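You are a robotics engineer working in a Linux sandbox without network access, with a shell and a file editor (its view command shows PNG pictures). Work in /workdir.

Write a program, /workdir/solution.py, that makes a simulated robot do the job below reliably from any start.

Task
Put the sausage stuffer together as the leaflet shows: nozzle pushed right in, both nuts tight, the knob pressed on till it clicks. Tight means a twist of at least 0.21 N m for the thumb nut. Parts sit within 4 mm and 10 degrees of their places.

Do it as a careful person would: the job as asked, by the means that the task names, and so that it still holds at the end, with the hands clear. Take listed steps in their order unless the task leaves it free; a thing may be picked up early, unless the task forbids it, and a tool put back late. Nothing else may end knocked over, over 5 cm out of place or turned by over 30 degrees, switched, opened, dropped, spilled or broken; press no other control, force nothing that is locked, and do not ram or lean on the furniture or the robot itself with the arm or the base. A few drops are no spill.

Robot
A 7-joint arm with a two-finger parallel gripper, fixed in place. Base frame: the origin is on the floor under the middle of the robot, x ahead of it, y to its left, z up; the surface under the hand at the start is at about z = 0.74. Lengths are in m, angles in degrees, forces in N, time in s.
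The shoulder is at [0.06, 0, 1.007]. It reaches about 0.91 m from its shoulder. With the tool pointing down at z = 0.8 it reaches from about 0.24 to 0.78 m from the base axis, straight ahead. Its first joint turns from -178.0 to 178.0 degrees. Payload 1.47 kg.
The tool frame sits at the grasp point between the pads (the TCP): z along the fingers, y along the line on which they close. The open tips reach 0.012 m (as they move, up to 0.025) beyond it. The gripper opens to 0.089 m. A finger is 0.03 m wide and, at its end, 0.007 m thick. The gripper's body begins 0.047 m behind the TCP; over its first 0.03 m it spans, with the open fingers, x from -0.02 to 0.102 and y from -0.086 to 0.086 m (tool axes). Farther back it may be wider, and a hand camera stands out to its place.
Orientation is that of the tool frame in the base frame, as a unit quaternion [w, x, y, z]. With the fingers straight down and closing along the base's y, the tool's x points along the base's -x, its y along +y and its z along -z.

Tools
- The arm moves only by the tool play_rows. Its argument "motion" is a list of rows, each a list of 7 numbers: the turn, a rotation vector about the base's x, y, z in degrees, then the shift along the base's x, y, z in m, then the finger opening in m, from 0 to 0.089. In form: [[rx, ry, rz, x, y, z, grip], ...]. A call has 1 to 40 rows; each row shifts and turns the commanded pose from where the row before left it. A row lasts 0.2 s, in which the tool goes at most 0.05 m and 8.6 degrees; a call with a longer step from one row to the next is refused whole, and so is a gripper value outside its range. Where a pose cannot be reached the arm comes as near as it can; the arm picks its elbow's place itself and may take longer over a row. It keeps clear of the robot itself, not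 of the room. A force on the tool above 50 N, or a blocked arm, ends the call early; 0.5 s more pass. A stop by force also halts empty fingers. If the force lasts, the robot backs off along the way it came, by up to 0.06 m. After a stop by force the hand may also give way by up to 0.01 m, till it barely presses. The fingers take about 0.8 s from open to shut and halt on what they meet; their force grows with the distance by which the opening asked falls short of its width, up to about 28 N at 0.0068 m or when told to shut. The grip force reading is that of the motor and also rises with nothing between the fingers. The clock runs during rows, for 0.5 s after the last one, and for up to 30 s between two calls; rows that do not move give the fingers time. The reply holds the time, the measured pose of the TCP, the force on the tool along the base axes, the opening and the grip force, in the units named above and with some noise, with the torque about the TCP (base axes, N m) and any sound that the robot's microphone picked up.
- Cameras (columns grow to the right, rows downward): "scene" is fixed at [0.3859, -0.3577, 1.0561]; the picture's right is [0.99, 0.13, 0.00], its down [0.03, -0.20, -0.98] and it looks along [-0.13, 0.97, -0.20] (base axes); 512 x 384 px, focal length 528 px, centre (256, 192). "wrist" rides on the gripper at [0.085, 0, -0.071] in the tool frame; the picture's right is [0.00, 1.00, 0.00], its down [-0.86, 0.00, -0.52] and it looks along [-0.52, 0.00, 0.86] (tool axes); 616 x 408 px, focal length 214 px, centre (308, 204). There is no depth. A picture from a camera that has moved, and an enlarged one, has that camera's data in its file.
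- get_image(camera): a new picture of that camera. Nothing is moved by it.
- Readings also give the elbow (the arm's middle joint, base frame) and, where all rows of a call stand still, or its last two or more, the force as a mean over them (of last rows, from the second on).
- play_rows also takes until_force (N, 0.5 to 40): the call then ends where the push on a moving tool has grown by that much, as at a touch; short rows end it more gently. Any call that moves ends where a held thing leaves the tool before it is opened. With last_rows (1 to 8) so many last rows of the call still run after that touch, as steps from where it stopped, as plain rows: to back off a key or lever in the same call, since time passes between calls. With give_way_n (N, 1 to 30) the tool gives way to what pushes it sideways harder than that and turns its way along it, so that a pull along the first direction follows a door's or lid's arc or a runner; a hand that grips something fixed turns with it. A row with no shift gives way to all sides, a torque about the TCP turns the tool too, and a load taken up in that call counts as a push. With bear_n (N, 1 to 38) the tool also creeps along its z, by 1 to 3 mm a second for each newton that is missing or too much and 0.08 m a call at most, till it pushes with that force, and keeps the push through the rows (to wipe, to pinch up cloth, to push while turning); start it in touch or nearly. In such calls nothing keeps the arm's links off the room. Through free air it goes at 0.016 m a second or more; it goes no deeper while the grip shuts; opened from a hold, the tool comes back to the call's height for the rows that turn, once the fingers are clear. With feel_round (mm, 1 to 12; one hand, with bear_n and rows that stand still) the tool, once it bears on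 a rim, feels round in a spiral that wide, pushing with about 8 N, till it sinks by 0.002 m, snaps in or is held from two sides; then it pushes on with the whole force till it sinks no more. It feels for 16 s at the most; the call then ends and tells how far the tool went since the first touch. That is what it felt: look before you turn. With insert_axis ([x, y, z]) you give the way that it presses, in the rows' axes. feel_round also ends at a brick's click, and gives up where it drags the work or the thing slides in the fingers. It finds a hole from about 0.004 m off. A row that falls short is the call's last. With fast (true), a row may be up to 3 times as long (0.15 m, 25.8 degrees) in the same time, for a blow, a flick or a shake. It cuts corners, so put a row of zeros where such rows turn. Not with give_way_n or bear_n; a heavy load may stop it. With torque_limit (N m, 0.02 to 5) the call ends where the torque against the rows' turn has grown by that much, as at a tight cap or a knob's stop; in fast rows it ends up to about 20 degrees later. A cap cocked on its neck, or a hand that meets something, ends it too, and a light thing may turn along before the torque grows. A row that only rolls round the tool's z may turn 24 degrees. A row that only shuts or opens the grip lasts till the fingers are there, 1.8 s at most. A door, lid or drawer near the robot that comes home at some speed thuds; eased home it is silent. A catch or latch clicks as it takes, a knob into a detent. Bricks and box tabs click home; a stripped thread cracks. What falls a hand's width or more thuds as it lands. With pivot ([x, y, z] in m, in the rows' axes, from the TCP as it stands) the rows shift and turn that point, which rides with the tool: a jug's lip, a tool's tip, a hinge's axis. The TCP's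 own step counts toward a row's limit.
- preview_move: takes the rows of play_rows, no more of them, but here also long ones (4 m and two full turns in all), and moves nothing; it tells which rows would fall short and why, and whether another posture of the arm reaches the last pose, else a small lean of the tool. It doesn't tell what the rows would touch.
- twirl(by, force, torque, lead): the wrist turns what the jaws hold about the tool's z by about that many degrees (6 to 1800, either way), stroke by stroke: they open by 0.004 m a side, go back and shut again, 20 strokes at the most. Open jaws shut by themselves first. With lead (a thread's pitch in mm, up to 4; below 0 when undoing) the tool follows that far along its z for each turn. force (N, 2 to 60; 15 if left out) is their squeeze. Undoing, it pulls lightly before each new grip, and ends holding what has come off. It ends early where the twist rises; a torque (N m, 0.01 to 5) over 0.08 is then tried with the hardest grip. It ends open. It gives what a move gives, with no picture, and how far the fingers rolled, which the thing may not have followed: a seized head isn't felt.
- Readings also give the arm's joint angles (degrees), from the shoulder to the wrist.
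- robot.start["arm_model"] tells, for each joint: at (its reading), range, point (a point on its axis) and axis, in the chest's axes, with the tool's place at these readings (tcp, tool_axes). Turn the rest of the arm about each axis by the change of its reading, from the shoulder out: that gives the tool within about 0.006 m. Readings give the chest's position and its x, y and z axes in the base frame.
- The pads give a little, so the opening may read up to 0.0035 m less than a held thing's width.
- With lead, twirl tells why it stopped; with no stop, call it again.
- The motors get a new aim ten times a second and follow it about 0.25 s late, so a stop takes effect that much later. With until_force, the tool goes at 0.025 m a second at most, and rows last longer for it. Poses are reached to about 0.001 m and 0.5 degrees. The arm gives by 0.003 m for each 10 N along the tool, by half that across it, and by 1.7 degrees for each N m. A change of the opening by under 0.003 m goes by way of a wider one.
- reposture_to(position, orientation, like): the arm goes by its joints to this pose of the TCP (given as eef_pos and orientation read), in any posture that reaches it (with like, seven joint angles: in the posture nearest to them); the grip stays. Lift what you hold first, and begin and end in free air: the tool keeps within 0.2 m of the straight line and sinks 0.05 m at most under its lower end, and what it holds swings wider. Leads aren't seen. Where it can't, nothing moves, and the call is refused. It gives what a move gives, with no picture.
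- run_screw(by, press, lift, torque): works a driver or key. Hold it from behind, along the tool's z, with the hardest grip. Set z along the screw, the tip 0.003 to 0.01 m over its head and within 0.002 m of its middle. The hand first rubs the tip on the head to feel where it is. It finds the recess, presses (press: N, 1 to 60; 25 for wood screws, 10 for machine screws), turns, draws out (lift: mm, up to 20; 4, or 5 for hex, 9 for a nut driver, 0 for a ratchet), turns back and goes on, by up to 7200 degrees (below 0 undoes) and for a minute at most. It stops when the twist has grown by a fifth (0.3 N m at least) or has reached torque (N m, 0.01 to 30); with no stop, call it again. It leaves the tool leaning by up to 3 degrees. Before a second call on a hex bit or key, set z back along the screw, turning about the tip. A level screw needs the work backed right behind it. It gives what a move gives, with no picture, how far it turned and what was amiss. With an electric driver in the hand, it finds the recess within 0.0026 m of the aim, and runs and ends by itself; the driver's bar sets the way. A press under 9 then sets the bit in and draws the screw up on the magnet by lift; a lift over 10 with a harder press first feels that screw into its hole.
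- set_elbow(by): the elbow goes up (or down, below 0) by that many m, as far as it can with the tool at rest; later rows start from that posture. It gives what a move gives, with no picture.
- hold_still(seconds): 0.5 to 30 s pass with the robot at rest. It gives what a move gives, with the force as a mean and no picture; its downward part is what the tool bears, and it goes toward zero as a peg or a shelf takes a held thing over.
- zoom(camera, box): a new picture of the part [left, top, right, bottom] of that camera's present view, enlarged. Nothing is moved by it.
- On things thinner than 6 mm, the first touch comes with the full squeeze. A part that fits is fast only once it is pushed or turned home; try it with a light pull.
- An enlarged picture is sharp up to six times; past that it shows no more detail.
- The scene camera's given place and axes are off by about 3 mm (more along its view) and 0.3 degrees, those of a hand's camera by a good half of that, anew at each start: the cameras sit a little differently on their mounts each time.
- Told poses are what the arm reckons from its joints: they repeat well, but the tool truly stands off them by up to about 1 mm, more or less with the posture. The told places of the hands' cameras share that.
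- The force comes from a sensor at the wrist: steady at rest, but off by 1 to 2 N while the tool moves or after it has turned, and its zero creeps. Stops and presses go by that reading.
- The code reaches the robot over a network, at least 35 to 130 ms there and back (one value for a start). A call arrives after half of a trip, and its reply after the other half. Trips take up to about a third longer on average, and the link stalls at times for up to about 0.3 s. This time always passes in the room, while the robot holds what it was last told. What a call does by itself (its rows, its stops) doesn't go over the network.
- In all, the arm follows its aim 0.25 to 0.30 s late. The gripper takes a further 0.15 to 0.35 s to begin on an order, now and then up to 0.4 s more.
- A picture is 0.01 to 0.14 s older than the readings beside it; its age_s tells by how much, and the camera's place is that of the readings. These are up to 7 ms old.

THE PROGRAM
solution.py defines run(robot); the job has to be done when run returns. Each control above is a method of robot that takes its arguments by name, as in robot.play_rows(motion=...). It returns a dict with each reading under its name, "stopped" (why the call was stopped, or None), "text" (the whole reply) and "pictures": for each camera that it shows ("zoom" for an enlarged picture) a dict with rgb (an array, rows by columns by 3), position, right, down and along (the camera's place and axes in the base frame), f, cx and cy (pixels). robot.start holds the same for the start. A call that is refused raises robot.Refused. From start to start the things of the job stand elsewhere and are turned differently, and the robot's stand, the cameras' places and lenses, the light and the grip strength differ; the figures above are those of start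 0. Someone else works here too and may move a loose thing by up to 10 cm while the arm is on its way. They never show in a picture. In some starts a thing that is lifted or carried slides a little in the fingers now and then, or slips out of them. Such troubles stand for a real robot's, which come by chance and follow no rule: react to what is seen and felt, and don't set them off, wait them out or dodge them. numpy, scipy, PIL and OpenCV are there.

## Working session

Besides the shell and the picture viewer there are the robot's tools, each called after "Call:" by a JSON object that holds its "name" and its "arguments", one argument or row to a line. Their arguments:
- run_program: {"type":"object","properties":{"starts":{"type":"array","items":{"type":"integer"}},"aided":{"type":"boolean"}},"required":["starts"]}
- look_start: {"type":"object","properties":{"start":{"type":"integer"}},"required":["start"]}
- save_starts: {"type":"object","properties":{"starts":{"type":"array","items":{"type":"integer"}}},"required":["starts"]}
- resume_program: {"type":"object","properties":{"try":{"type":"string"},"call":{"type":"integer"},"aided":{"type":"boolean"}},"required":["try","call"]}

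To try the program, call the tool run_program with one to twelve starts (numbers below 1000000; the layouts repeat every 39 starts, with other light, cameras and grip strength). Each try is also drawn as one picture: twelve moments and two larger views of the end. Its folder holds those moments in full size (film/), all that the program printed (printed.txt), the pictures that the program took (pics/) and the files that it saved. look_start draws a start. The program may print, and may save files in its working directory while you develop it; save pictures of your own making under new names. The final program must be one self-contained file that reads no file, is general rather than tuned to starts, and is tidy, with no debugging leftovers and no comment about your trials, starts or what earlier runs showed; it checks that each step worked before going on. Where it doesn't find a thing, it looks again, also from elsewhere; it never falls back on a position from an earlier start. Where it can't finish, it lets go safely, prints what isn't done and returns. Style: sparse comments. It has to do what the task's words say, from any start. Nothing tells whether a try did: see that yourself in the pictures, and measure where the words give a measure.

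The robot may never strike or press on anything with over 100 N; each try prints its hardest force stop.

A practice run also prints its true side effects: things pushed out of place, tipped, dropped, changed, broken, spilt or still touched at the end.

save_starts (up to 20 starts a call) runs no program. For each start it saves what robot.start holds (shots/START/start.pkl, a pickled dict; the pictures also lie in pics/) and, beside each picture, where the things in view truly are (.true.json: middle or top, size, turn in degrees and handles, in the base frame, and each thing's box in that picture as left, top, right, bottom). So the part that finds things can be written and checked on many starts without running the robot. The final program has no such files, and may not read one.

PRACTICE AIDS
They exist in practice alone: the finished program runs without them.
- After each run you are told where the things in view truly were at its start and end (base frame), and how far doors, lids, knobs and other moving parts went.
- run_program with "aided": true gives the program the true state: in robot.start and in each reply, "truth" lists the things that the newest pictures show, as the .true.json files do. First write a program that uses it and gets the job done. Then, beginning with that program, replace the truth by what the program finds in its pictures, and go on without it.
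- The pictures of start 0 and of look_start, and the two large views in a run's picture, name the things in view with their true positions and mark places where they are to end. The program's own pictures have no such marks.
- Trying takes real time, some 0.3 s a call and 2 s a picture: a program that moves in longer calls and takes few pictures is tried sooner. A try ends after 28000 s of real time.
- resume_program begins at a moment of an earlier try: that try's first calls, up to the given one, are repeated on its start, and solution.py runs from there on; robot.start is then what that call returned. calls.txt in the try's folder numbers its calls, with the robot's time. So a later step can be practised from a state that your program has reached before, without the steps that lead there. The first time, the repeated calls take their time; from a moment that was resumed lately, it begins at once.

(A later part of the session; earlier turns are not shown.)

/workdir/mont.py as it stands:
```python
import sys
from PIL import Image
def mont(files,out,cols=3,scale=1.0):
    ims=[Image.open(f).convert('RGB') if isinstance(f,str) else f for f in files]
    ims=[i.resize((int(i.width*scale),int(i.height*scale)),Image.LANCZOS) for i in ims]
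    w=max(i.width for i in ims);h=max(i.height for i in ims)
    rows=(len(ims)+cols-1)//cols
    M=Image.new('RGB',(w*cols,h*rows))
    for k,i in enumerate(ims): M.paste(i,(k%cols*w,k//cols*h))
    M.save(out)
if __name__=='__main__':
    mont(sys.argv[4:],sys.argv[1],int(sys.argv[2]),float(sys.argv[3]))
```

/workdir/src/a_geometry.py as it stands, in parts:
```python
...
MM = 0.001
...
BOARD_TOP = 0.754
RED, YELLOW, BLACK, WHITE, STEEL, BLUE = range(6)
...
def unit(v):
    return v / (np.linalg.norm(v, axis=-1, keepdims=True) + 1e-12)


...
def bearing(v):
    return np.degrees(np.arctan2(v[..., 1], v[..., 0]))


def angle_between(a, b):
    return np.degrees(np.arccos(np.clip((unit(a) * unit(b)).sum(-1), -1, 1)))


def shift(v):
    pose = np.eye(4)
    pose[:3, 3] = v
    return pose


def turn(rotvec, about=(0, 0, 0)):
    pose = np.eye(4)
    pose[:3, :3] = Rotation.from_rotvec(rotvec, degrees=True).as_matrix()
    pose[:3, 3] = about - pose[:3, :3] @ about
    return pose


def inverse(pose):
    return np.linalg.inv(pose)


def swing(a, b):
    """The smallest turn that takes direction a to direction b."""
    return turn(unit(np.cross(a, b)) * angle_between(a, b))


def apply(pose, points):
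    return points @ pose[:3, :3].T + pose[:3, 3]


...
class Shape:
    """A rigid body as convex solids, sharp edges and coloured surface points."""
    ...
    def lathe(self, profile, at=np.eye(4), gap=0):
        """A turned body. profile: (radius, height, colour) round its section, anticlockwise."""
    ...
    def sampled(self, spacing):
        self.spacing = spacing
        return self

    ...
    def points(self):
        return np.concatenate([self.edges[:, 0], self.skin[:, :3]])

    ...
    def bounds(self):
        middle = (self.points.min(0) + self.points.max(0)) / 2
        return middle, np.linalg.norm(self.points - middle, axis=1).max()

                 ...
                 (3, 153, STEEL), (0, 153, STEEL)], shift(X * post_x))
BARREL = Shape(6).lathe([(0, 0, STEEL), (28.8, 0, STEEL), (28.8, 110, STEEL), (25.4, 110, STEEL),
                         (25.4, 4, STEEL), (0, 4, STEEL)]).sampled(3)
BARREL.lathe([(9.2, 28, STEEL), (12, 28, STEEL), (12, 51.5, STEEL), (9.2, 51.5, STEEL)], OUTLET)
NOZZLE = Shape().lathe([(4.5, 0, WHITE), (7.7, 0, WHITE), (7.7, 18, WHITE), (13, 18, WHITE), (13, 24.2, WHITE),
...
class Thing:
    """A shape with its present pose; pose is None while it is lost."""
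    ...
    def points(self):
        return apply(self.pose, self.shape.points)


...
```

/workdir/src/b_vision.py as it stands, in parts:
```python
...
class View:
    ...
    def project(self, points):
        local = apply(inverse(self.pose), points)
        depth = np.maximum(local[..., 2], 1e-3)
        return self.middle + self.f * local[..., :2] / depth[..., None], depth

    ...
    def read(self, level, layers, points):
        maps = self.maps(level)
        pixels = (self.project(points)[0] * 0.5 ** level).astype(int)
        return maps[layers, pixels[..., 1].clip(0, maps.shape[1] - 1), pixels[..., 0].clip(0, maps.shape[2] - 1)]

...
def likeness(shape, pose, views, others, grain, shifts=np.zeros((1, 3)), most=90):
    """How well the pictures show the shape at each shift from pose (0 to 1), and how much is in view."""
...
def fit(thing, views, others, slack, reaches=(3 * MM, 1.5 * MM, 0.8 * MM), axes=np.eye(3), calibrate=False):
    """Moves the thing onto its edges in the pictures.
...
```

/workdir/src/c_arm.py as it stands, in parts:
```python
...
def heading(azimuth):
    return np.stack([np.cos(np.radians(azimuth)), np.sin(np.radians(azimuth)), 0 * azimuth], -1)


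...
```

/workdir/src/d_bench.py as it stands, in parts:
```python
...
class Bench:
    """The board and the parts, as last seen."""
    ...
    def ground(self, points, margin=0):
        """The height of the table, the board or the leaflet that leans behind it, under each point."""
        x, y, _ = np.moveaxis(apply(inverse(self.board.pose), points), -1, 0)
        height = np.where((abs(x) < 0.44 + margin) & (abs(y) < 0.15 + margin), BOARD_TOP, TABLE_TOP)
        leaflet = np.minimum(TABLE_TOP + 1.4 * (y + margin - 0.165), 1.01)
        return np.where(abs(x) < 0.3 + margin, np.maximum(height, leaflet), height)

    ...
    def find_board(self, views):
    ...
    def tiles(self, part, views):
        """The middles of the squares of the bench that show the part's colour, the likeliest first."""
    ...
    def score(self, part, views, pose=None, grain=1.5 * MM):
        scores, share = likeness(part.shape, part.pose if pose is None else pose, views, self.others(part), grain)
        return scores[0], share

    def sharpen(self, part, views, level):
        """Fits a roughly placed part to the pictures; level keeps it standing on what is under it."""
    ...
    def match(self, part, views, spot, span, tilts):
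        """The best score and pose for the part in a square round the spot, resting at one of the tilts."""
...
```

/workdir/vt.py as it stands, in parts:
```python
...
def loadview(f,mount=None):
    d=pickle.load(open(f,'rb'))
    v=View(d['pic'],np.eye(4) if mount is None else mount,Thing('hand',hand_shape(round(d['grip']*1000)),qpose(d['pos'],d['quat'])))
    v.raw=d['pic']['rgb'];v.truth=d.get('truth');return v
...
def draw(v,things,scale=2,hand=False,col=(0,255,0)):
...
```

```bash
cd /workdir; cat src/d_bench.py src/e_plan.py src/z_dev.py
```

```text
# ---------------------------------------------------------------- what is on the bench

FOUND = 0.42
TILE = 0.08
ON_BENCH = (0, 0, 6, 6 * MM, 6 * MM, 0)
ANY_WAY = (8, 8, 8, 6 * MM, 6 * MM, 6 * MM)


class Part(Thing):
    """A piece of the stuffer.

    width and held: its size across, and the stretch of its z axis, where the fingers hold it (mm).
    tilts: the slopes of its z axis on which it can rest, the usual one first.
    spins: the turns about its z axis that look different.
    """

    def __init__(self, name, shape, colour, width=0, held=(0, 0), tilts=(0,), spins=(0,), oblong=False):
        super().__init__(name, shape)
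        self.colour, self.width, self.held = colour, width * MM, np.array(held) * MM
        self.tilts, self.spins, self.oblong = tilts, spins, oblong
        self.grain = np.clip(self.radius / 14, 2.5 * MM, 6 * MM)
        self.seated = False
        self.views = []

    @property
    def tilt(self):
        return angle_between(self.pose[:3, 2], Z)

    def rotations(self, tilt):
        if tilt % 180 == 0:
            azimuths = np.arange(0, 180, 7.5) if self.oblong else [0]
        else:
            azimuths = np.arange(0, 360, 10 if self.radius > 0.03 else 20)
        return [turn(Z * azimuth) @ turn(X * tilt) for azimuth in azimuths]


class Bench:
    """The board and the parts, as last seen."""

    def __init__(self):
        self.board, self.cradle = Thing('board', BOARD), Thing('cradle', CRADLE)
        self.frame = Part('frame', FRAME, RED, spins=(0, 180), oblong=True)
        self.barrel = Part('barrel', BARREL, STEEL, 57.6, (70, 110), (0, 90), range(0, 360, 8))
        self.nozzle = Part('nozzle', NOZZLE, WHITE, 19, (34, 64), (90,))
        self.piston = Part('piston', PISTON, WHITE, 12, (112, 152), (0, 97))
        self.crossbar = Part('crossbar', CROSSBAR, RED, 30, (0, 13), oblong=True)
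        self.nuts = [Part(name, NUT, BLACK, 30, (7.5, 18), (0, 90, 60, 120, 35, 145, 180))
                     for name in ('first nut', 'second nut')]
        self.ring = Part('stop ring', RING, YELLOW, 24, (0, 18), (0, 90, 60, 35))
        self.knob = Part('knob', KNOB, WHITE, 42, (18, 28), (0, 59, 180, 90, 135))
        self.parts = [self.frame, self.crossbar, self.barrel, self.piston, self.nozzle, self.knob, self.ring, *self.nuts]

    def others(self, *skipped):
        return [part for part in (*self.parts, self.cradle) if part.pose is not None and part not in skipped]

    def ground(self, points, margin=0):
        """The height of the table, the board or the leaflet that leans behind it, under each point."""
        x, y, _ = np.moveaxis(apply(inverse(self.board.pose), points), -1, 0)
        height = np.where((abs(x) < 0.44 + margin) & (abs(y) < 0.15 + margin), BOARD_TOP, TABLE_TOP)
        leaflet = np.minimum(TABLE_TOP + 1.4 * (y + margin - 0.165), 1.01)
        return np.where(abs(x) < 0.3 + margin, np.maximum(height, leaflet), height)

    def rise(self, bodies, obstacles, aside, under):
        """How far the bodies must go up to stand clear above the ground and the obstacles."""
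        points = np.concatenate([body.points for body in bodies])
        need = (self.ground(points, min(aside, under)) + under - points[:, 2]).max()
        cloud = np.concatenate([points[:0]] + [thing.points for thing in obstacles])
        cloud = cloud[((cloud > points.min(0) - aside - 0.03) & (cloud < points.max(0) + [aside, aside, 1])).all(1)]
        solids = np.concatenate([body.solids for body in bodies])
        margins = aside * np.hypot(solids[..., :1], solids[..., 1:2]) + under * abs(solids[..., 2:3])
        enter, leave = crossing(solids, cloud, Z, margins)
        return np.max(-enter[enter < leave], initial=need)

    def find_board(self, views):
        spots, cell = [], 0.012
        for view in views:
            rows, columns = np.nonzero(view.maps(0)[View.BINS + BLUE] > 0.9)
            spots.append(view.on_plane(np.c_[columns, rows] + 0.5, BOARD_TOP))
        spots = np.concatenate(spots)
        cells = np.histogram2d(spots[:, 1], spots[:, 0], 200, [[-100 * cell, 100 * cell]] * 2)[0] > 0
        cells = cv2.morphologyEx(cells.astype(np.uint8), cv2.MORPH_CLOSE, np.ones((3, 3)))
        cells = cv2.morphologyEx(cells, cv2.MORPH_OPEN, np.ones((3, 3)))
        _, labels, stats, _ = cv2.connectedComponentsWithStats(cv2.dilate(cells, np.ones((7, 7))))
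        if cells.sum() * cell ** 2 < 0.03:
            return False
        cells = np.argwhere(cells * (labels == 1 + stats[1:, cv2.CC_STAT_AREA].argmax()))
        middle, size, angle = cv2.minAreaRect(cells[:, ::-1].astype(np.float32))
        middle = np.r_[(np.array(middle) - 99.5) * cell, BOARD_TOP]
        angle += 90 * (size[1] > size[0])
        angle += 180 * (heading(angle + 90) @ middle < 0)
        self.board.pose = shift(middle) @ turn(Z * angle)
        fit(self.board, views, self.others(), (0, 0, 3, 0.03, 0.03, 0), (30 * MM, 15 * MM, 6 * MM, 3 * MM))
        return True

    def tiles(self, part, views):
        """The middles of the squares of the bench that show the part's colour, the likeliest first."""
        count = round(TILE / (4 * MM))
        x, y = np.meshgrid((np.arange(13 * count) + 0.5) / count - 6.5, (np.arange(5 * count) + 0.5) / count - 2.5)
        height = 0.07 if part.colour == STEEL else 0.014
        spots = apply(self.board.pose, np.c_[x.ravel() * TILE, y.ravel() * TILE, np.full(x.size, height)])
        total, seen_by = np.zeros(len(spots)), np.full(len(spots), 0.2)
        others = [other for other in self.others(part) if other is not self.cradle and other.colour == part.colour]
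        for view in views:
            seen = np.concatenate([view.shows(row, others) for row in np.array_split(spots, len(x))])
            level = view.level(4 * MM, np.linalg.norm(view.eye - self.board.centre))
            colour = view.read(level, View.BINS + part.colour, spots)
            total += seen * (ramp(colour, 0.6, 1) if part.colour == STEEL else colour)
            seen_by += seen
        share = cv2.blur((total / seen_by).reshape(x.shape), (3, 3))
        size = int(np.sort(np.ptp(part.shape.points, axis=0))[1] / (4 * MM)) + 4
        merit = share - 0.7 * cv2.morphologyEx(share, cv2.MORPH_OPEN, np.ones((size, size)))
        merit = merit.reshape(5, count, 13, count).max((1, 3)).ravel()
        middles = spots.reshape(5, count, 13, count, 3).mean((1, 3)).reshape(-1, 3)
        return [middles[i] for i in np.argsort(-merit) if merit[i] > 0.1]

    def score(self, part, views, pose=None, grain=1.5 * MM):
        scores, share = likeness(part.shape, part.pose if pose is None else pose, views, self.others(part), grain)
        return scores[0], share

    def sharpen(self, part, views, level):
        """Fits a roughly placed part to the pictures; level keeps it standing on what is under it."""
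        others = self.others(part)
        slack = ON_BENCH if level else ANY_WAY
        fit(part, views, others, slack, (2 * part.grain, part.grain, 1.5 * MM))
        if len(part.spins) > 1:
            poses = [part.pose @ turn(Z * spin) for spin in part.spins]
            part.pose = max(poses, key=lambda pose: likeness(part.shape, pose, views, others, 1.5 * MM, most=600)[0][0])
        fit(part, views, others, slack)

    def overlaps(self, part):
        points = thin(part.points, 200)
        for other in self.others(part):
            if np.linalg.norm(other.centre - part.centre) < other.radius + part.radius:
                depth = (other.solids[..., :3] @ points.T + other.solids[..., 3:]).max(1).min(0)
                if (depth < 1 * MM).mean() > 0.35:
                    return True
        return False

    def match(self, part, views, spot, span, tilts):
        """The best score and pose for the part in a square round the spot, resting at one of the tilts."""
        steps = np.linspace(-span / 2, span / 2, int(span / part.grain) + 2)
        spots = spot + np.array([(x, y, 0) for x in steps for y in steps]) @ self.board.pose[:3, :3].T
        spots[:, 2] = np.minimum(self.ground(spots), BOARD_TOP)
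        spot = spots.mean(0)
        views = [view for view in views if view.shows(thin(spots, 20), []).any()]
        others, guesses, found = self.others(part), [], [(0, None)]
        for tilt in tilts:
            for rotation in part.rotations(tilt):
                pose = rotation @ shift(-part.middle)
                pose = shift(spot - Z * apply(pose, part.shape.edges[:, 0])[:, 2].min()) @ pose
                scores, _ = likeness(part.shape, pose, views, others, part.grain, spots - spot, 50)
                guesses.append((scores.max(), tilt, shift(spots[scores.argmax()] - spot) @ pose))
        for rough, tilt, pose in sorted(guesses, key=lambda guess: -guess[0])[:4]:
            if rough > 0.7 * FOUND:
                part.pose = pose
                self.sharpen(part, views, tilt % 180 == 0)
                score, share = self.score(part, views)
                sunk = (self.ground(part.points, -4 * MM) - part.points[:, 2]).max()
                if abs(sunk) < 8 * MM and not self.overlaps(part):
                    found.append((score * ramp(share, 0.15, 0.6) - 0.08 * (tilt != part.tilts[0]), part.pose))
        part.pose = None
        return max(found, key=lambda entry: entry[0])

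    def find(self, part, views, near=None):
        """Searches the pictures for the part, everywhere or near a place; True if it is there."""
        part.pose = None
        spots, span = (self.tiles(part, views), TILE) if near is None else ([near], TILE / 2)
        best = (0, None)
        for tilts, enough in ((part.tilts[:1], 0.7), (part.tilts[1:2], 0.55)):
            for spot in spots:
                if best[0] < enough and tilts:
                    best = max(best, self.match(part, views, spot, span, tilts), key=lambda entry: entry[0])
        if 0.6 * FOUND < best[0] < 0.7 or best[0] >= 0.7 and abs(angle_between(best[1][:3, 2], Z) - part.tilts[0]) > 5:
            closer = self.match(part, views, apply(best[1], part.middle), 6 * part.grain, part.tilts)
            best = max(best, closer, key=lambda entry: entry[0])
        if best[0] > FOUND:
            part.pose, part.views = best[1], list(views)
        return part.pose is not None


# ---------------------------------------------------------------- planning

CRUISE = 0.975
LEANS = (0, 10, -10, 20, -20, 30, -30, 45, -45, 60, -60)
ANY_TURN = tuple(range(0, 360, 15))


class Seat(NamedTuple):
    """Where a part goes: its pose on a base, how deep it slides in along its z, and equally good turns."""
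    base: Thing
    offset: np.ndarray
    depth: float = 0
    turns: tuple = ANY_TURN

    @property
    def pose(self):
        return self.base.pose @ self.offset


class Plan(NamedTuple):
    pick: np.ndarray
    place: np.ndarray
    seat: Seat
    opening: float


def facing(pose):
    """The bearing of a standing part's x axis or of a lying part's z axis."""
    return np.where(abs(pose[..., 2, 2]) > 0.95, bearing(pose[..., :3, 0]), bearing(pose[..., :3, 2]))


def raised(pose, by):
    return shift(Z * by) @ pose


class Planner:
    """Chooses grips and routes that keep the hand and its load clear of everything on the bench."""

    def __init__(self, bench):
        self.bench = bench

    def route(self, start, goal, opening, load=None, hold=None, lowest=0):
        """Tool poses from start to goal, no higher than need be; None if the arm cannot do it."""
        ends = station(start), station(goal)
        sweep = ends[1] - ends[0]
        length = np.linalg.norm(difference(start, goal)[1][:2])
        count = int(max(length / 0.02, abs(sweep[1] + sweep[3]) / 8, abs(sweep[4]) / 6)) + 2
        stations = np.linspace(*ends, count)
        obstacles = self.bench.others(load)
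        short = length < 0.012 and abs(sweep[1] + sweep[3]) < 8 and abs(sweep[4]) < 8
        for margin, floor in ((0.028, lowest), (0.028, 0), (0.014, 0), (0.007, 0)):
            heights = np.maximum(min(ends[0][2], ends[1][2]), floor) + np.zeros(count)
            heights[[0, -1]] = np.maximum(heights[[0, -1]], stations[[0, -1], 2])
            for i, pose in enumerate(at_station(stations)):
                bodies = [hand_at(pose, opening)] + ([Thing('load', load.shape, pose @ hold)] if load else [])
                heights[i] = max(heights[i], pose[2, 3] + self.bench.rise(bodies, obstacles, margin, margin))
            apart = abs(np.arange(count)[:, None] - np.arange(count))
            heights = (heights - 0.025 * np.maximum(apart - 1, 0)).max(1)
            heights = np.minimum(np.maximum.accumulate(heights), np.maximum.accumulate(heights[::-1])[::-1])
            poses = at_station(np.c_[stations[:, :2], heights, stations[:, 3:]])
            if short or posture(poses)[1].max() < 1:
                return [goal] if short else [*poses, goal]
        return None

    def hover(self, part, pick, opening):
        """The pose over the pick with the finger tips just above the part."""
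        return raised(pick, part.points[:, 2].max() + 0.02 - hand_at(pick, opening).points[:, 2].min())

    def grips(self, part, tilt):
        """Ways to take the part that let it be set down at the tilt, as (tool pose, lean there, cost)."""
        axis, upright = part.pose[:3, 2], abs(part.pose[2, 2]) > 0.95
        azimuths = ANY_TURN if upright and not part.oblong else facing(part.pose) + np.array([0, 180])
        line = apply(part.pose, np.outer(np.linspace(*part.held, 12), Z))
        corners = hand_shape(round(part.width / MM)).edges[:, 0]
        reach = finger_reach(part.width)
        for azimuth in azimuths:
            slope = np.degrees(np.arctan2(axis @ heading(azimuth), axis[2]))
            for swung in {wrap(slope - tilt), wrap(slope + tilt)}:
                turned = turn(heading(azimuth - 90) * swung)[:3, :3]
                new_up = Z @ turned
                for lean in LEANS:
                    if abs(lean + swung) > 62 or abs(lean) > 30 and abs(swung) < 15:
                        continue
                    for along in (0,) if upright or part.name == 'nozzle' else (0, 5 * MM, -5 * MM, 10 * MM, -10 * MM):
                        pose = tool_pose(line.mean(0) + axis * along, azimuth, lean) @ shift(Z * (0.02 - reach))
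                        if abs(swung) > 15:
                            low = (part.points @ new_up).min() - (apply(pose, corners) @ new_up).min()
                            pose = shift(new_up * max(low + 2 * MM, 0)) @ pose
                        points = apply(pose, corners)
                        pose = raised(pose, max((self.bench.ground(points, 2 * MM) + 2.5 * MM - points[:, 2]).max(), 0))
                        x, _, z = apply(inverse(pose), line).T
                        covered = ((abs(x) < 0.014) & (z < reach - 1.5 * MM)).mean() * np.ptp(part.held)
                        if covered > 4.5 * MM:
                            yield pose, lean + swung, 2 * ramp(covered, 10 * MM, 4 * MM) + 20 * abs(along)

    def room(self, tools, width, obstacles, load=None):
        """The cost of how near the open hand comes to the obstacles, and the opening to use."""
        for cost, spare, margin in ((0, 20, 12), (0.5, 16, 7), (1.5, 10, 3)):
            opening = min(width + spare * MM, WIDE_OPEN)
            if all(self.bench.rise([hand_at(tool, opening)], obstacles, margin * MM, 0.5 * MM) <= 0 for tool in tools) \
                    and (load is None or self.bench.rise([hand_at(tools[0], opening)], [load], MM, 0.5 * MM) <= 0):
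                return cost, opening
        return np.inf, None

    def plan(self, part, seats, tool, holding=False, skipped=()):
        """The best way to bring the part to one of the seats, or None. tool: where the hand is now."""
        tilt = angle_between(seats[0].pose[:3, 2], Z)
        if holding:
            slope = np.degrees(np.arctan2(part.pose[:3, 2] @ heading(station(tool)[[1, 3]].sum()), part.pose[2, 2]))
            grips = [(tool, station(tool)[4] + min(slope - tilt, slope + tilt, key=abs), 0)]
        else:
            grips = list(self.grips(part, tilt))
        if not grips:
            return None
        picks, leans, costs = (np.array(column) for column in zip(*grips))
        holds = inverse(picks) @ part.pose
        hovers = np.array([self.hover(part, pick, part.width) for pick in picks])
        strain = np.maximum(posture(picks)[1], posture(hovers)[1]) * (not holding)
        costs = costs + np.where(strain < 1, 2 * strain ** 2, np.inf) + 0.03 * (abs(station(picks)[:, 4]) + abs(leans))
        costs += 0.001 * abs(station(picks)[:, 3] - station(tool)[3])
        if part.name == 'barrel':
            costs += 2 * ramp(angle_between(picks[:, :3, 0] * [1, 1, 0], -part.pose[:3, 1]), 90, 150)

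        spots = [seat._replace(offset=turn(Z * spin, seat.offset[:3, 3]) @ seat.offset, turns=(0,))
                 for seat in seats for spin in seat.turns]
        targets = np.array([spot.pose for spot in spots])
        azimuths = facing(targets) - facing(tool_pose(np.zeros(3), 0, leans) @ holds)[:, None]
        places = tool_pose(np.zeros(3), azimuths, leans[:, None])
        places[..., :3, 3] = targets[:, :3, 3] - (places @ holds[:, None])[..., :3, 3]
        entries = places.copy()
        entries[..., :3, 3] += targets[:, :3, 2] * (seats[0].depth + 0.015) if seats[0].depth else Z * 0.015
        strain = np.maximum(posture(places)[1], posture(entries)[1])
        costs = costs[:, None] + np.where(strain < 1, 2 * strain ** 2, np.inf)
        costs += 0.001 * abs(station(places)[..., 3] - station(picks)[:, 3:4])
        costs += np.linalg.norm(targets[:, :3, 3] - part.centre, axis=1)

        obstacles = self.bench.others(part, *skipped)
        loose = [thing for thing in obstacles if not seats[0].depth or thing is not self.bench.frame
                 and not getattr(thing, 'seated', False)]
        at_pick, best, best_cost, tests, routes = {}, None, np.inf, 0, 0
        for i, j in zip(*np.unravel_index(np.argsort(costs, axis=None), costs.shape)):
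            if costs[i, j] >= best_cost or tests > 500 or routes > 25:
                break
            if i not in at_pick:
                at_pick[i] = (0, part.width) if holding else self.room([picks[i]], part.width, obstacles, part)
            cost, opening = costs[i, j] + at_pick[i][0], at_pick[i][1]
            if cost >= best_cost:
                continue
            tests += 1
            cost += self.room([places[i, j], entries[i, j]], part.width, obstacles)[0]
            loads = [Thing('load', part.shape, pose @ holds[i]) for pose in (places[i, j], entries[i, j])]
            if cost >= best_cost or self.bench.rise(loads, loose, 8 * MM, -2 * MM) > 0:
                continue
            routes += 1
            if skipped or self.route(picks[i], entries[i, j], part.width, part, holds[i]):
                best, best_cost = Plan(picks[i], places[i, j], spots[j], opening), cost
        return best

    def corridor(self):
        """Points along the way by which the nozzle comes in."""
        return apply(self.bench.frame.pose, np.outer(np.linspace(0.05, 0.165, 12), -Y))

    def parking(self, part, tilt, avoid=()):
        """Free seats on the board for the part at the given tilt."""
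        board, rotation = self.bench.board, turn(X * tilt)
        outline = apply(rotation, part.shape.points)
        extent = np.hypot(outline[:, 0], outline[:, 1]).max() if tilt == 0 or part.radius < 0.04 else 0.06
        taken = np.concatenate([self.corridor(), *(thing.points[::3] for thing in (*self.bench.others(part), *avoid))])
        choices = []
        for x in np.arange(-0.39, 0.4, 0.03):
            for y in np.arange(-0.09, 0.1, 0.03):
                spot = apply(board.pose, np.array([x, y, 0]))
                gap = np.linalg.norm((taken - spot)[:, :2], axis=1).min() - extent
                radius = np.linalg.norm((spot - SHOULDER)[:2])
                if gap > 0.02 and abs(y) + extent < 0.15:
                    cost = np.linalg.norm(spot - part.centre) + 8 * max(0.07 - gap, 0) + 3 * max(abs(radius - 0.45) - 0.09, 0)
                    choices.append((cost, x, y))
        return [Seat(board, shift([x, y, -outline[:, 2].min()]) @ rotation) for _, x, y in sorted(choices)[:12:2]]

    def lookout(self, point, distance, view, sides, load=None, hold=None):
        """A tool pose whose camera looks down at the point from about that distance; None if there is none."""
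        top = np.degrees(np.arctan2(-view[0], view[2]))
        for lean in (15, 25, 5, 35, 0, -15):
            for azimuth in sides:
                pose = tool_pose(np.zeros(3), azimuth, lean)
                ray = pose[:3, :3] @ [-np.sin(np.radians(top)), 0, np.cos(np.radians(top))]
                pose[:3, 3] = point - ray * distance - pose[:3, :3] @ [0.085, 0, -0.071]
                bodies = [hand_at(pose, WIDE_OPEN)] + ([Thing('load', load.shape, pose @ hold)] if load else [])
                pose = raised(pose, max(self.bench.rise(bodies, self.bench.others(load), 0.025, 0.025), 0))
                if posture(pose)[1] < 0.7:
                    return pose
        return None


# ======== development hooks (not part of the final program)
import pickle as _pk, time as _tm, sys as _sys
from PIL import Image as _Im
_LOG = open('log.txt', 'w', buffering=1)
def log(*a): print(*a, file=_LOG)
_N = [0]; _T0 = _tm.time(); _TRUTH = {}
def _note_truth(r):
    for t in r.get('truth') or []: pass
    if r.get('truth'): _TRUTH['now'] = r['truth']
class _Robot:
    def __init__(s, r):
        s.r = r; s.Refused = r.Refused; s.start = r.start; s.last = r.start; s.n = 0
        _note_truth(r.start)
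    def __getattr__(s, name):
        def f(**k):
            r = getattr(s.r, name)(**k); s.n += 1; _note_truth(r)
            fr = _sys._getframe(1); names = []
            while fr and len(names) < 12:
                names.append(fr.f_code.co_name); fr = fr.f_back
            who = '<'.join([n for n in names if n not in ('call', 'play', '<genexpr>', 'follow', '<listcomp>', 'run', '_run', '<module>', '_run_code', '_run_module_as_main')][:3])
            if name in ('get_image', 'zoom'):
                p = list(r['pictures'].values())[-1] if name == 'get_image' else r['pictures']['zoom']
                _pk.dump(dict(pic=p, pos=s.last['eef_pos'], quat=s.last['orientation'], grip=s.last['grip_width'], truth=r.get('truth'), camera=k['camera'], who=who), open(f'v{s.n:03d}.pkl', 'wb'))
                log(f'  #{s.n} pic {k["camera"]} f={p["f"]:.0f} {who}')
            elif 'eef_pos' in r:
                s.last = r
                extra = [l for l in r['text'].split('\n') if l.split(':')[0] not in ('time_s', 'eef_pos', 'orientation', 'contact_force', 'moment', 'grip_width', 'grip_force', 'joint angles', 'elbow', 'chest position', 'chest axes', "joints allow a turn about the tool's z of", 'mean force', 'stops so far') and l != r['stopped'] and l]
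                log(f'  #{s.n} {who} t={r["time_s"]:.0f}/{_tm.time()-_T0:.0f} p={r["eef_pos"]} F={r["contact_force"]} g={r["grip_width"]} q={[round(x) for x in r["joint angles"]]}', (r['stopped'] or '')[:70], *extra)
            return r
        return f
_run = run
def run(robot):
    _run(_Robot(robot))
```

```bash
cd /workdir; cat e5.py t_survey.py vt.py
```

```text
def lookout(bench, x, height=1.05):
    spot = apply(bench.board.pose, np.array([x, 0.0, 0])); spot[2] = height
    back = bearing(bench.board.pose[:3, 1])
    for lean, pull in ((0, 0), (8, 0.03), (15, 0.05), (15, 0.09), (20, 0.14)):
        pose = tool_pose(spot - heading(back) * pull, back, lean)
        if posture(pose)[1] < 0.6: break
    return pose
def swing(arm, goal):
    a, b = station(arm.aim), station(goal)
    n = int(max(np.linalg.norm(difference(arm.aim, goal)[1]) / 0.04, abs(a[3] + a[1] - b[3] - b[1]) / 8)) + 2
    arm.follow(at_station(np.linspace(a, b, n))[1:], 0.048, rest=1)
def run(robot):
    arm = Arm(robot); bench = Bench()
    bench.find_board(list(arm.first_views.values()))
    arm.repose(lookout(bench, 0))
    top = arm.look()
    bench.find_board([top]); print('frame', bench.find(bench.frame, [top]), bench.frame.centre)
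    views = []
    for x in (-0.23, 0.23):
        swing(arm, lookout(bench, x))
        views.append(arm.look(apply(bench.board.pose, np.array([[np.sign(x) * a, b, 0] for a in (-0.03, 0.45) for b in (-0.2, 0.16)]))))
    st = station(tool_pose(bench.frame.centre, 0)); st[0] = min(st[0], 0.59); st[2] = 0.99
    for side in (-110, 0, 110):
        st[3] = side
        swing(arm, at_station(st))
        arm.look(bench.frame.points)
    arm.look()
    arm.look(camera='scene')
from vt import *
ims=[]
for D in sorted(glob.glob(sys.argv[1])):
    m=np.eye(4); V={i:loadview(f'{D}/v{i:03d}.pkl',m) for i in(2,4,6,8,10,12,13)}
    tr={(t['name'],tuple(t['centre'])):t for v in V.values() for t in v.truth}.values()
    b=Bench(); b.find_board([V[2]]); b.find(b.frame,[V[2]])
    cal=[V[8],V[10],V[12]]
    b.sharpen(b.frame,cal,True)
    fit(b.frame,cal,[],ON_BENCH,(4*MM,3*MM,1.5*MM,0.8*MM),calibrate=True)
    print(D,'mount',np.round(difference(np.eye(4),m)[0],2),np.round(m[:3,3]*1000,1))
    views=[V[i] for i in(2,4,6,13)]
    b.find_board(views)
    out=[]
    for p in b.parts:
        t0=time.time()
        if p is not b.frame: b.find(p,views)
        if p.pose is None: out.append(p.name+' LOST'+f' {time.time()-t0:.0f}s'); continue
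        t=min([t for t in tr if t['name'].split()[-1]==p.name.split()[-1]],key=lambda t:np.linalg.norm(t['centre']-p.centre))
        yaw=bearing(p.pose[:3,0])-t['yaw']
        out.append(f"{p.name[-6:]} {np.round((p.centre-t['centre'])*1000).astype(int)} s{b.score(p,views)[0]:.2f} tl{p.tilt:.0f}/{t['tilt']}"+(f" y{wrap(yaw):.1f}" if p.name in('frame','barrel','crossbar','nozzle') else '')+f' {time.time()-t0:.0f}s')
    print('   ',' | '.join(out))
    ims+=[draw(V[4],b.others(),1),draw(V[6],b.others(),1)]
mont(ims,'tmp/m.png',4,0.8)
# offline helpers
import pickle,glob,json,time,sys
src=''.join(open(f).read() for f in sorted(glob.glob('/workdir/src/[a-y]_*.py')))
exec(compile(src,'core','exec'))
from PIL import Image
from mont import mont
def qpose(p,q):
    T=shift(p);T[:3,:3]=Rotation.from_quat([*q[1:],q[0]]).as_matrix();return T
def loadview(f,mount=None):
    d=pickle.load(open(f,'rb'))
    v=View(d['pic'],np.eye(4) if mount is None else mount,Thing('hand',hand_shape(round(d['grip']*1000)),qpose(d['pos'],d['quat'])))
    v.raw=d['pic']['rgb'];v.truth=d.get('truth');return v
SH={'frame':FRAME,'barrel':BARREL,'nozzle':NOZZLE,'piston':PISTON,'crossbar':CROSSBAR,'nut':NUT,'ring':RING,'knob':KNOB,'board':BOARD}
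def from_truth(t):
    n=t['name'].split()[-1]
    if n not in SH: return None
    th=Thing(n,SH[n]); R=turn(Z*t['yaw'])
    if n=='nozzle': R=R@turn(X*90)
    elif t['tilt']>5: R=R@turn(X*t['tilt'])
    th.pose=shift(t['centre'])@R@shift(-th.middle)
    if n=='board': th.pose[2,3]=BOARD_TOP
    elif t['tilt']<5: th.pose[2,3]=t['foot_top_z'][0]
    return th
def draw(v,things,scale=2,hand=False,col=(0,255,0)):
    im=cv2.resize(v.raw,None,fx=scale,fy=scale,interpolation=cv2.INTER_CUBIC)
    for t in things:
        if t.pose is None: continue
        p,n,_=v.edge_points(t.shape,t.pose,[o for o in things if o is not t and o.pose is not None and o.name!='board'])
        for u in v.project(p)[0]: cv2.circle(im,tuple(int(x) for x in (u*scale-0.5)*8),6,col,-1,cv2.LINE_AA,3)
    if hand:
        h=v.hand; r=h.shape.outline(apply(inverse(h.pose),v.eye))
        u,d=v.project(apply(h.pose,r[:,:3]))
        for w in u[d>0.01]: cv2.circle(im,tuple(int(x) for x in w*scale),2,(255,0,255),-1)
    return Image.fromarray(im)
```

View /workdir/start0/pics/000_scene.png

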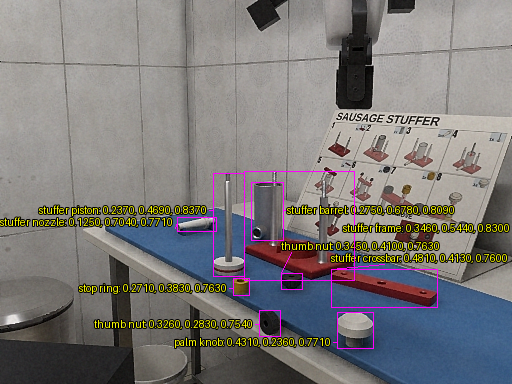

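View /workdir/start0/pics/000_wrist.png

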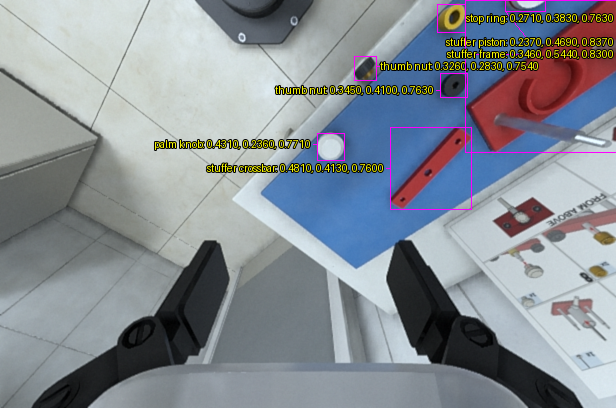

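```bash
cd /workdir; python3 - <<'E'
import re
p='src/a_geometry.py'; s=open(p).read()
s=s.replace('''BARREL = Shape(6).lathe([(0, 0, STEEL), (28.8, 0, STEEL), (28.8, 110, STEEL), (25.4, 110, STEEL),
                         (25.4, 4, STEEL), (0, 4, STEEL)]).sampled(3)
''','''TUBE, BARREL = (Shape(6).lathe([(0, 0, STEEL), (28.8, 0, STEEL), (28.8, 110, STEEL), (25.4, 110, STEEL),
                                (25.4, 4, STEEL), (0, 4, STEEL)]).sampled(3) for _ in range(2))
''')
open(p,'w').write(s)
p='src/d_bench.py'; s=open(p).read()
s=s.replace('''    spins: the turns about its z axis that look different.
    """

    def __init__(self, name, shape, colour, width=0, held=(0, 0), tilts=(0,), spins=(0,), oblong=False):
        super().__init__(name, shape)
''','''    spins: the turns about its z axis that look different; bulk: what stays the same through them.
    """

    def __init__(self, name, shape, colour, width=0, held=(0, 0), tilts=(0,), spins=(0,), bulk=None, oblong=False):
        super().__init__(name, shape)
        self.bulk = bulk or shape
''')
s=s.replace("range(0, 360, 8))","range(0, 360, 6), TUBE)")
s=s.replace('''        fit(part, views, others, slack, (2 * part.grain, part.grain, 1.5 * MM))
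        if len(part.spins) > 1:
            poses = [part.pose @ turn(Z * spin) for spin in part.spins]
            part.pose = max(poses, key=lambda pose: likeness(part.shape, pose, views, others, 1.5 * MM, most=600)[0][0])
        fit(part, views, others, slack)
''','''        bulk = Thing(part.name, part.bulk, part.pose)
        fit(bulk, views, others, slack, (2 * part.grain, part.grain, 1.5 * MM))
        poses = [bulk.pose @ turn(Z * spin) for spin in part.spins]
        part.pose = max(poses, key=lambda pose: len(poses) > 1 and
                        likeness(part.shape, pose, views, others, 1.5 * MM, most=600)[0][0])
        fit(part, views, others, slack)
''')
s=s.replace('''                pose = rotation @ shift(-part.middle)
                pose = shift(spot - Z * apply(pose, part.shape.edges[:, 0])[:, 2].min()) @ pose
                scores, _ = likeness(part.shape, pose, views, others, part.grain, spots - spot, 50)''','''                pose = rotation @ shift(-part.bulk.bounds[0])
                pose = shift(spot - Z * apply(pose, part.bulk.edges[:, 0])[:, 2].min()) @ pose
                scores, _ = likeness(part.bulk, pose, views, others, part.grain, spots - spot, 50)''')
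s=s.replace("sunk = (self.ground(part.points, -4 * MM) - part.points[:, 2]).max()","sunk = (np.minimum(self.ground(part.points, -4 * MM), BOARD_TOP) - part.points[:, 2]).max()")
open(p,'w').write(s)
E
time python3 t_survey.py 'runs/016_*'
```

```text
runs/016_start0 mount [-0.11  0.09  0.05] [-0.  -0.6 -1.7]
    frame [1 1 1] s0.72 tl0/0 y-0.1 0s | ossbar [0 1 0] s0.87 tl0/0 y0.1 0s | barrel [1 1 0] s0.62 tl0/0 y-0.4 8s | piston [0 0 1] s0.79 tl0/0 0s | nozzle [-1 -1  1] s0.77 tl90/90 y0.0 0s | knob [0 0 0] s0.69 tl0/0 1s | p ring [0 0 0] s0.50 tl0/0 2s | st nut [0 1 0] s0.74 tl0/0 0s | second nut LOST 16s
runs/016_start1 mount [-0.02  0.11  0.05] [ 0.6 -1.8 -0.8]
    frame [-1  1  0] s0.70 tl0/0 y0.0 0s | ossbar [-1  2  0] s0.87 tl0/0 y-0.2 1s | barrel [-1  1  0] s0.61 tl0/0 y0.7 6s | piston [-1  1  1] s0.80 tl0/0 0s | nozzle [-2  1  1] s0.79 tl91/90 y-0.2 3s | knob [-1  1  0] s0.55 tl0/0 2s | p ring [-1  1  0] s0.69 tl0/0 1s | st nut [-1  1  0] s0.81 tl0/0 0s | nd nut [-1  1  0] s0.81 tl0/0 0s
runs/016_start11 mount [-0.2   0.17  0.1 ] [-0.5  0.2 -1.5]
    frame [1 0 0] s0.63 tl0/0 y-0.1 0s | ossbar [1 1 0] s0.64 tl0/0 y0.3 3s | barrel [ 2 -1  0] s0.56 tl0/0 y10.4 6s | piston [1 1 1] s0.76 tl0/0 0s | nozzle [ 0 -1  2] s0.79 tl91/90 y-0.2 1s | knob [1 1 0] s0.74 tl0/0 0s | p ring [1 1 0] s0.66 tl0/0 1s | st nut [1 1 0] s0.80 tl0/0 0s | nd nut [1 1 0] s0.76 tl0/0 0s
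runs/016_start17 mount [-0.05 -0.02 -0.01] [ 0.7 -1.6 -0.8]
    frame [-2  1  0] s0.72 tl0/0 y0.2 0s | ossbar [-2  1  0] s0.75 tl0/0 y0.2 1s | barrel [-2  1  0] s0.67 tl0/0 y0.0 6s | piston [-3  1  1] s0.78 tl0/0 0s | nozzle [-3  0  1] s0.81 tl92/90 y-0.1 2s | knob [-1  1  0] s0.60 tl0/0 2s | p ring [-5  0  1] s0.61 tl103/90 1s | st nut [-2  1  0] s0.94 tl0/0 0s | nd nut [-1  1 -1] s0.56 tl58/56 16s
runs/016_start18 mount [-0.19 -0.03 -0.04] [1.1 1.8 3. ]
    frame [ 0 -1  0] s0.73 tl0/0 y-0.0 0s | ossbar [ 0 -2  0] s0.92 tl0/0 y0.4 1s | barrel [ 0 -2  0] s0.56 tl0/0 y-1.0 7s | piston [ 0 -2  1] s0.84 tl0/0 0s | nozzle [-1 -2  2] s0.82 tl91/90 y-0.2 0s | knob [ 0 -1  0] s0.56 tl0/0 2s | p ring [ 0 -1  0] s0.90 tl0/0 0s | st nut [ 0 -1  0] s0.91 tl0/0 0s | nd nut [1 0 3] s0.53 tl132/90 14s
runs/016_start19 mount [ 0.01 -0.06 -0.02] [-0.7  0.3 -3.2]
    frame [0 1 1] s0.74 tl0/0 y0.1 0s | ossbar [-1  0  0] s0.82 tl0/0 y179.9 2s | barrel [ 0 -1  0] s0.60 tl0/0 y0.9 7s | piston [0 1 1] s0.76 tl0/0 0s | nozzle [-2  0  0] s0.79 tl90/90 y0.0 2s | knob [-1  0  0] s0.56 tl0/0 2s | p ring [-1  0  0] s0.87 tl0/0 0s | st nut [-1  1  0] s0.83 tl0/0 0s | nd nut [-1  0  0] s0.91 tl0/0 0s
runs/016_start22 mount [-0.22 -0.04 -0.02] [ 0.1  2.4 -2.4]
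    frame [0 1 1] s0.69 tl0/0 y0.1 0s | ossbar [1 1 0] s0.81 tl0/0 y179.6 1s | barrel [0 1 0] s0.60 tl0/0 y-0.1 5s | piston [0 1 1] s0.76 tl0/0 0s | nozzle [-1  0  0] s0.75 tl90/90 y-0.1 1s | knob [0 1 0] s0.70 tl0/0 2s | p ring [0 1 0] s0.61 tl0/0 0s | st nut [0 0 0] s0.81 tl0/0 0s | nd nut [0 1 0] s0.85 tl0/0 0s
runs/016_start3 mount [ 0.01 -0.01  0.02] [-1.3 -0.4 -2.5]
    frame [ 1 -2  1] s0.72 tl0/0 y-0.2 0s | ossbar [ 1 -3  0] s0.81 tl0/0 y-179.9 1s | barrel [ 1 -2  0] s0.62 tl0/0 y0.3 8s | piston [ 0 -2  1] s0.76 tl0/0 0s | nozzle [ 0 -3  1] s0.64 tl90/90 y-0.1 23s | knob [ 0 -3  0] s0.60 tl0/0 2s | p ring [ 0 -2  0] s0.64 tl0/0 1s | st nut [ 0 -2  0] s0.74 tl0/0 0s | second nut LOST 16s
real	3m11.702s
user	3m13.863s
sys	0m0.280s
```

```bash
cd /workdir; cat > t.py <<'E'
from vt import *
ims=[]
for s in (0,3,17,18):
    D=f'runs/016_start{s}'
    V={i:loadview(f'{D}/v{i:03d}.pkl') for i in(2,4,6,13)}
    tr=[t for v in V.values() for t in v.truth if 'nut' in t['name'] and t['tilt']>5]
    t=tr[0]; print(s,t)
    for i,v in V.items():
        u,d=v.project(np.array(t['centre'])); r=int(v.f*0.04/d)
        if (u<0).any() or (u>v.size).any(): ims.append(Image.new('RGB',(300,300))); continue
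        im=Image.fromarray(v.raw).crop((int(u[0])-r,int(u[1])-r,int(u[0])+r,int(u[1])+r)).resize((300,300),Image.BICUBIC); ims.append(im)
mont(ims,'tmp/m.png',4,1)
E
python3 t.py
```

```text
0 {'name': 'thumb nut', 'centre': [0.326, 0.283, 0.754], 'size': [0.03, 0.029, 0.018], 'yaw': -45.0, 'tilt': 90, 'foot_top_z': [0.734, 0.775]}
3 {'name': 'thumb nut', 'centre': [0.404, 0.287, 0.754], 'size': [0.03, 0.029, 0.018], 'yaw': 119.0, 'tilt': 57, 'foot_top_z': [0.732, 0.776]}
17 {'name': 'thumb nut', 'centre': [0.239, -0.142, 0.754], 'size': [0.03, 0.029, 0.018], 'yaw': 68.0, 'tilt': 56, 'foot_top_z': [0.732, 0.775]}
18 {'name': 'thumb nut', 'centre': [0.285, -0.014, 0.754], 'size': [0.03, 0.029, 0.018], 'yaw': 102.0, 'tilt': 90, 'foot_top_z': [0.736, 0.773]}
```

View /workdir/tmp/m.png

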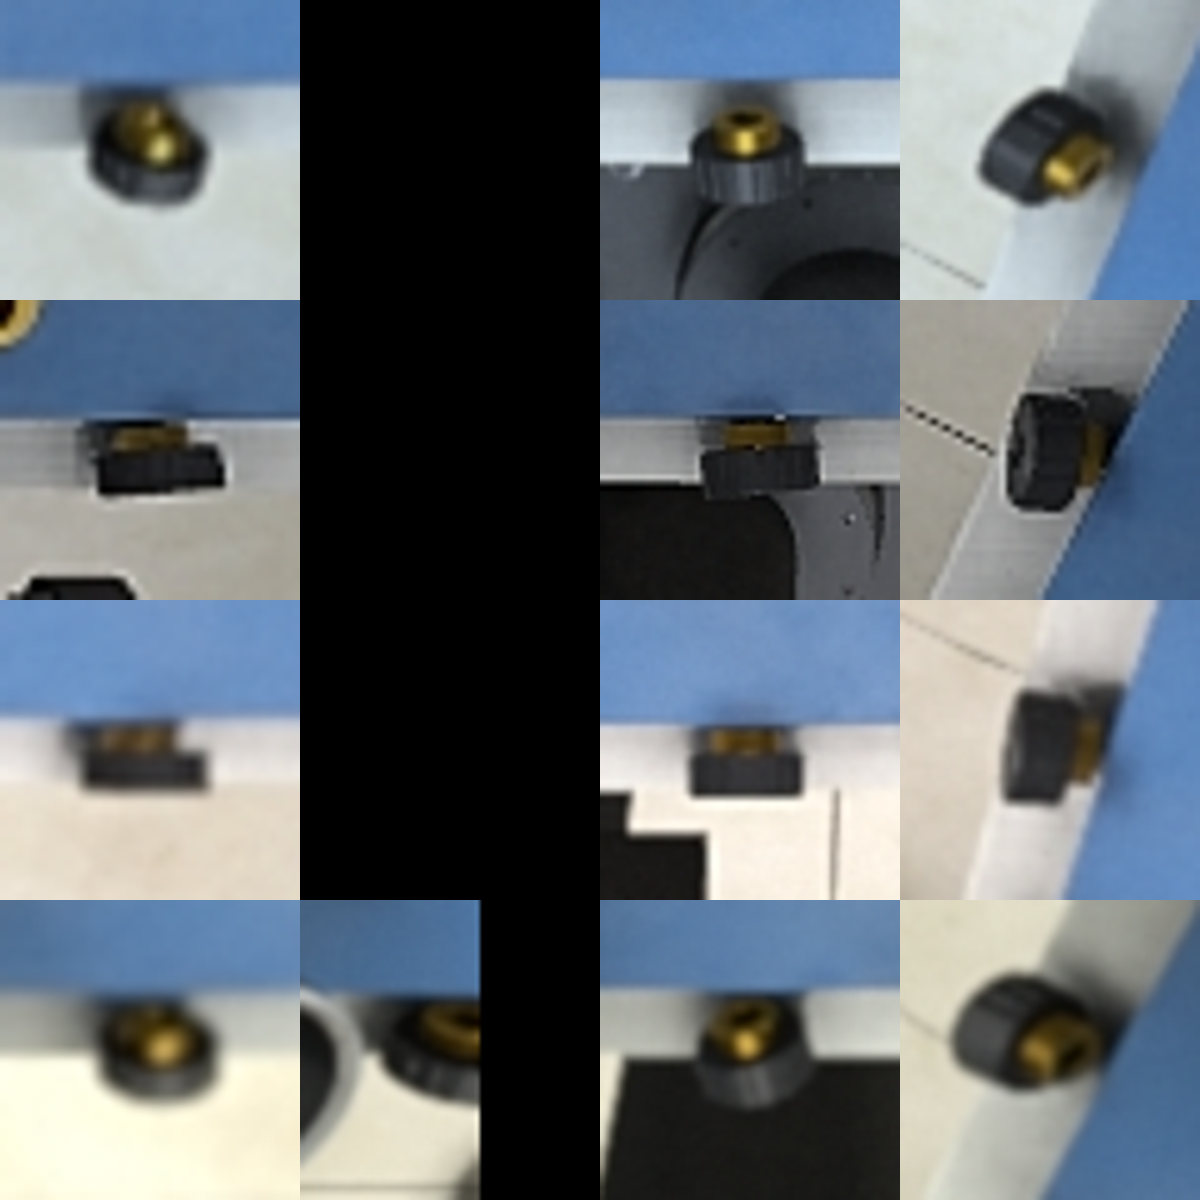

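```bash
cd /workdir; cat > t.py <<'E'
from vt import *
ims=[]
for s in (0,3,17,18):
    D=f'runs/016_start{s}'
    V={i:loadview(f'{D}/v{i:03d}.pkl') for i in(2,4,6,13)}; views=list(V.values())
    t=[t for v in V.values() for t in v.truth if 'nut' in t['name'] and t['tilt']>5][0]
    b=Bench(); b.find_board(views); p=b.nuts[0]
    tl=b.tiles(p,views); print(s,len(tl),[i for i,x in enumerate(tl) if abs(apply(inverse(b.board.pose),x)-apply(inverse(b.board.pose),np.array(t['centre'])))[:2].max()<0.042], apply(inverse(b.board.pose),np.array(t['centre'])))
    for tilt in (90,60,120):
        sc,pose=b.match(p,views,np.array(t['centre']),0.03,(tilt,))
        print('  ',tilt,round(sc,2),None if pose is None else (np.round((apply(pose,p.middle)-t['centre'])*1000),angle_between(pose[:3,2],Z).round()))
    back=bearing(b.board.pose[:3,1])
    p.pose=shift(t['centre'])@swing(Z,unit(heading(back+180)*np.sin(np.radians(t['tilt']))+Z*np.cos(np.radians(t['tilt']))))@shift(-p.middle)
    b.sharpen(p,views,False); print('  true',b.score(p,views),[np.round(b.score(p,[v]),2) for v in views],p.tilt,np.round((p.centre-t['centre'])*1000), (np.minimum(b.ground(p.points, -4 * MM), BOARD_TOP) - p.points[:, 2]).max())
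    for v in views:
        u,d=v.project(np.array(t['centre'])); r=int(v.f*0.04/d)
        if (u<0).any() or (u>v.size).any(): ims.append(Image.new('RGB',(300,300))); continue
        k=6; im=draw(v,[p],k).crop((int(u[0]-r)*k,int(u[1]-r)*k,int(u[0]+r)*k,int(u[1]+r)*k)).resize((300,300),Image.BICUBIC); ims.append(im)
mont(ims,'tmp/m.png',4,1)
E
python3 t.py
```

```text
0 53 [2] [ 0.17671201 -0.0507075   0.        ]
   90 0.35 (array([ 3.,  7., 10.]), np.float64(85.0))
   60 0.36 (array([ 2., 11., 13.]), np.float64(69.0))
   120 0.22 (array([ 1., 16., 12.]), np.float64(119.0))
  true (np.float64(0.5875496504510982), np.float64(1.0)) [array([0.56, 1.  ]), array([0.76, 0.23]), array([0.44, 1.  ]), array([0.72, 1.  ])] 87.76250997222955 [1. 1. 0.] 0.014966655930862438
3 55 [4] [ 2.19247412e-01 -8.57516221e-02 -1.11022302e-16]
   90 0 None
   60 0.29 (array([-2., 10.,  9.]), np.float64(54.0))
   120 0 None
  true (np.float64(0.465415866892112), np.float64(1.0)) [array([0.55, 1.  ]), array([0., 0.]), array([0.45, 1.  ]), array([0.39, 1.  ])] 59.63959813060624 [ 1. -1. -1.] 0.014320600545014606
17 53 [0] [ 2.34258523e-01 -1.58209434e-01 -2.22044605e-16]
   90 0.43 (array([ 1.,  1., -0.]), np.float64(71.0))
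   60 0.43 (array([-0.,  2.,  2.]), np.float64(57.0))
   120 0.27 (array([-3.,  2.,  0.]), np.float64(113.0))
  true (np.float64(0.47215729920205735), np.float64(1.0)) [array([0.49, 1.  ]), array([0., 0.]), array([0.46, 1.  ]), array([0.46, 1.  ])] 57.00972879409659 [-1.  2.  1.] -0.0020914751912437524
18 53 [7] [ 0.20373156 -0.16863389  0.        ]
   90 0.31 (array([ 1., -3., -5.]), np.float64(95.0))
   60 0.34 (array([-4.,  1., -3.]), np.float64(58.0))
   120 0.34 (array([ 1., -3., -1.]), np.float64(120.0))
  true (np.float64(0.3850534609757316), np.float64(1.0)) [array([0.47, 1.  ]), array([0.37, 0.64]), array([0.46, 1.  ]), array([0.23, 1.  ])] 90.21921378665218 [-0. -1. -6.] 0.007084051930624113
```

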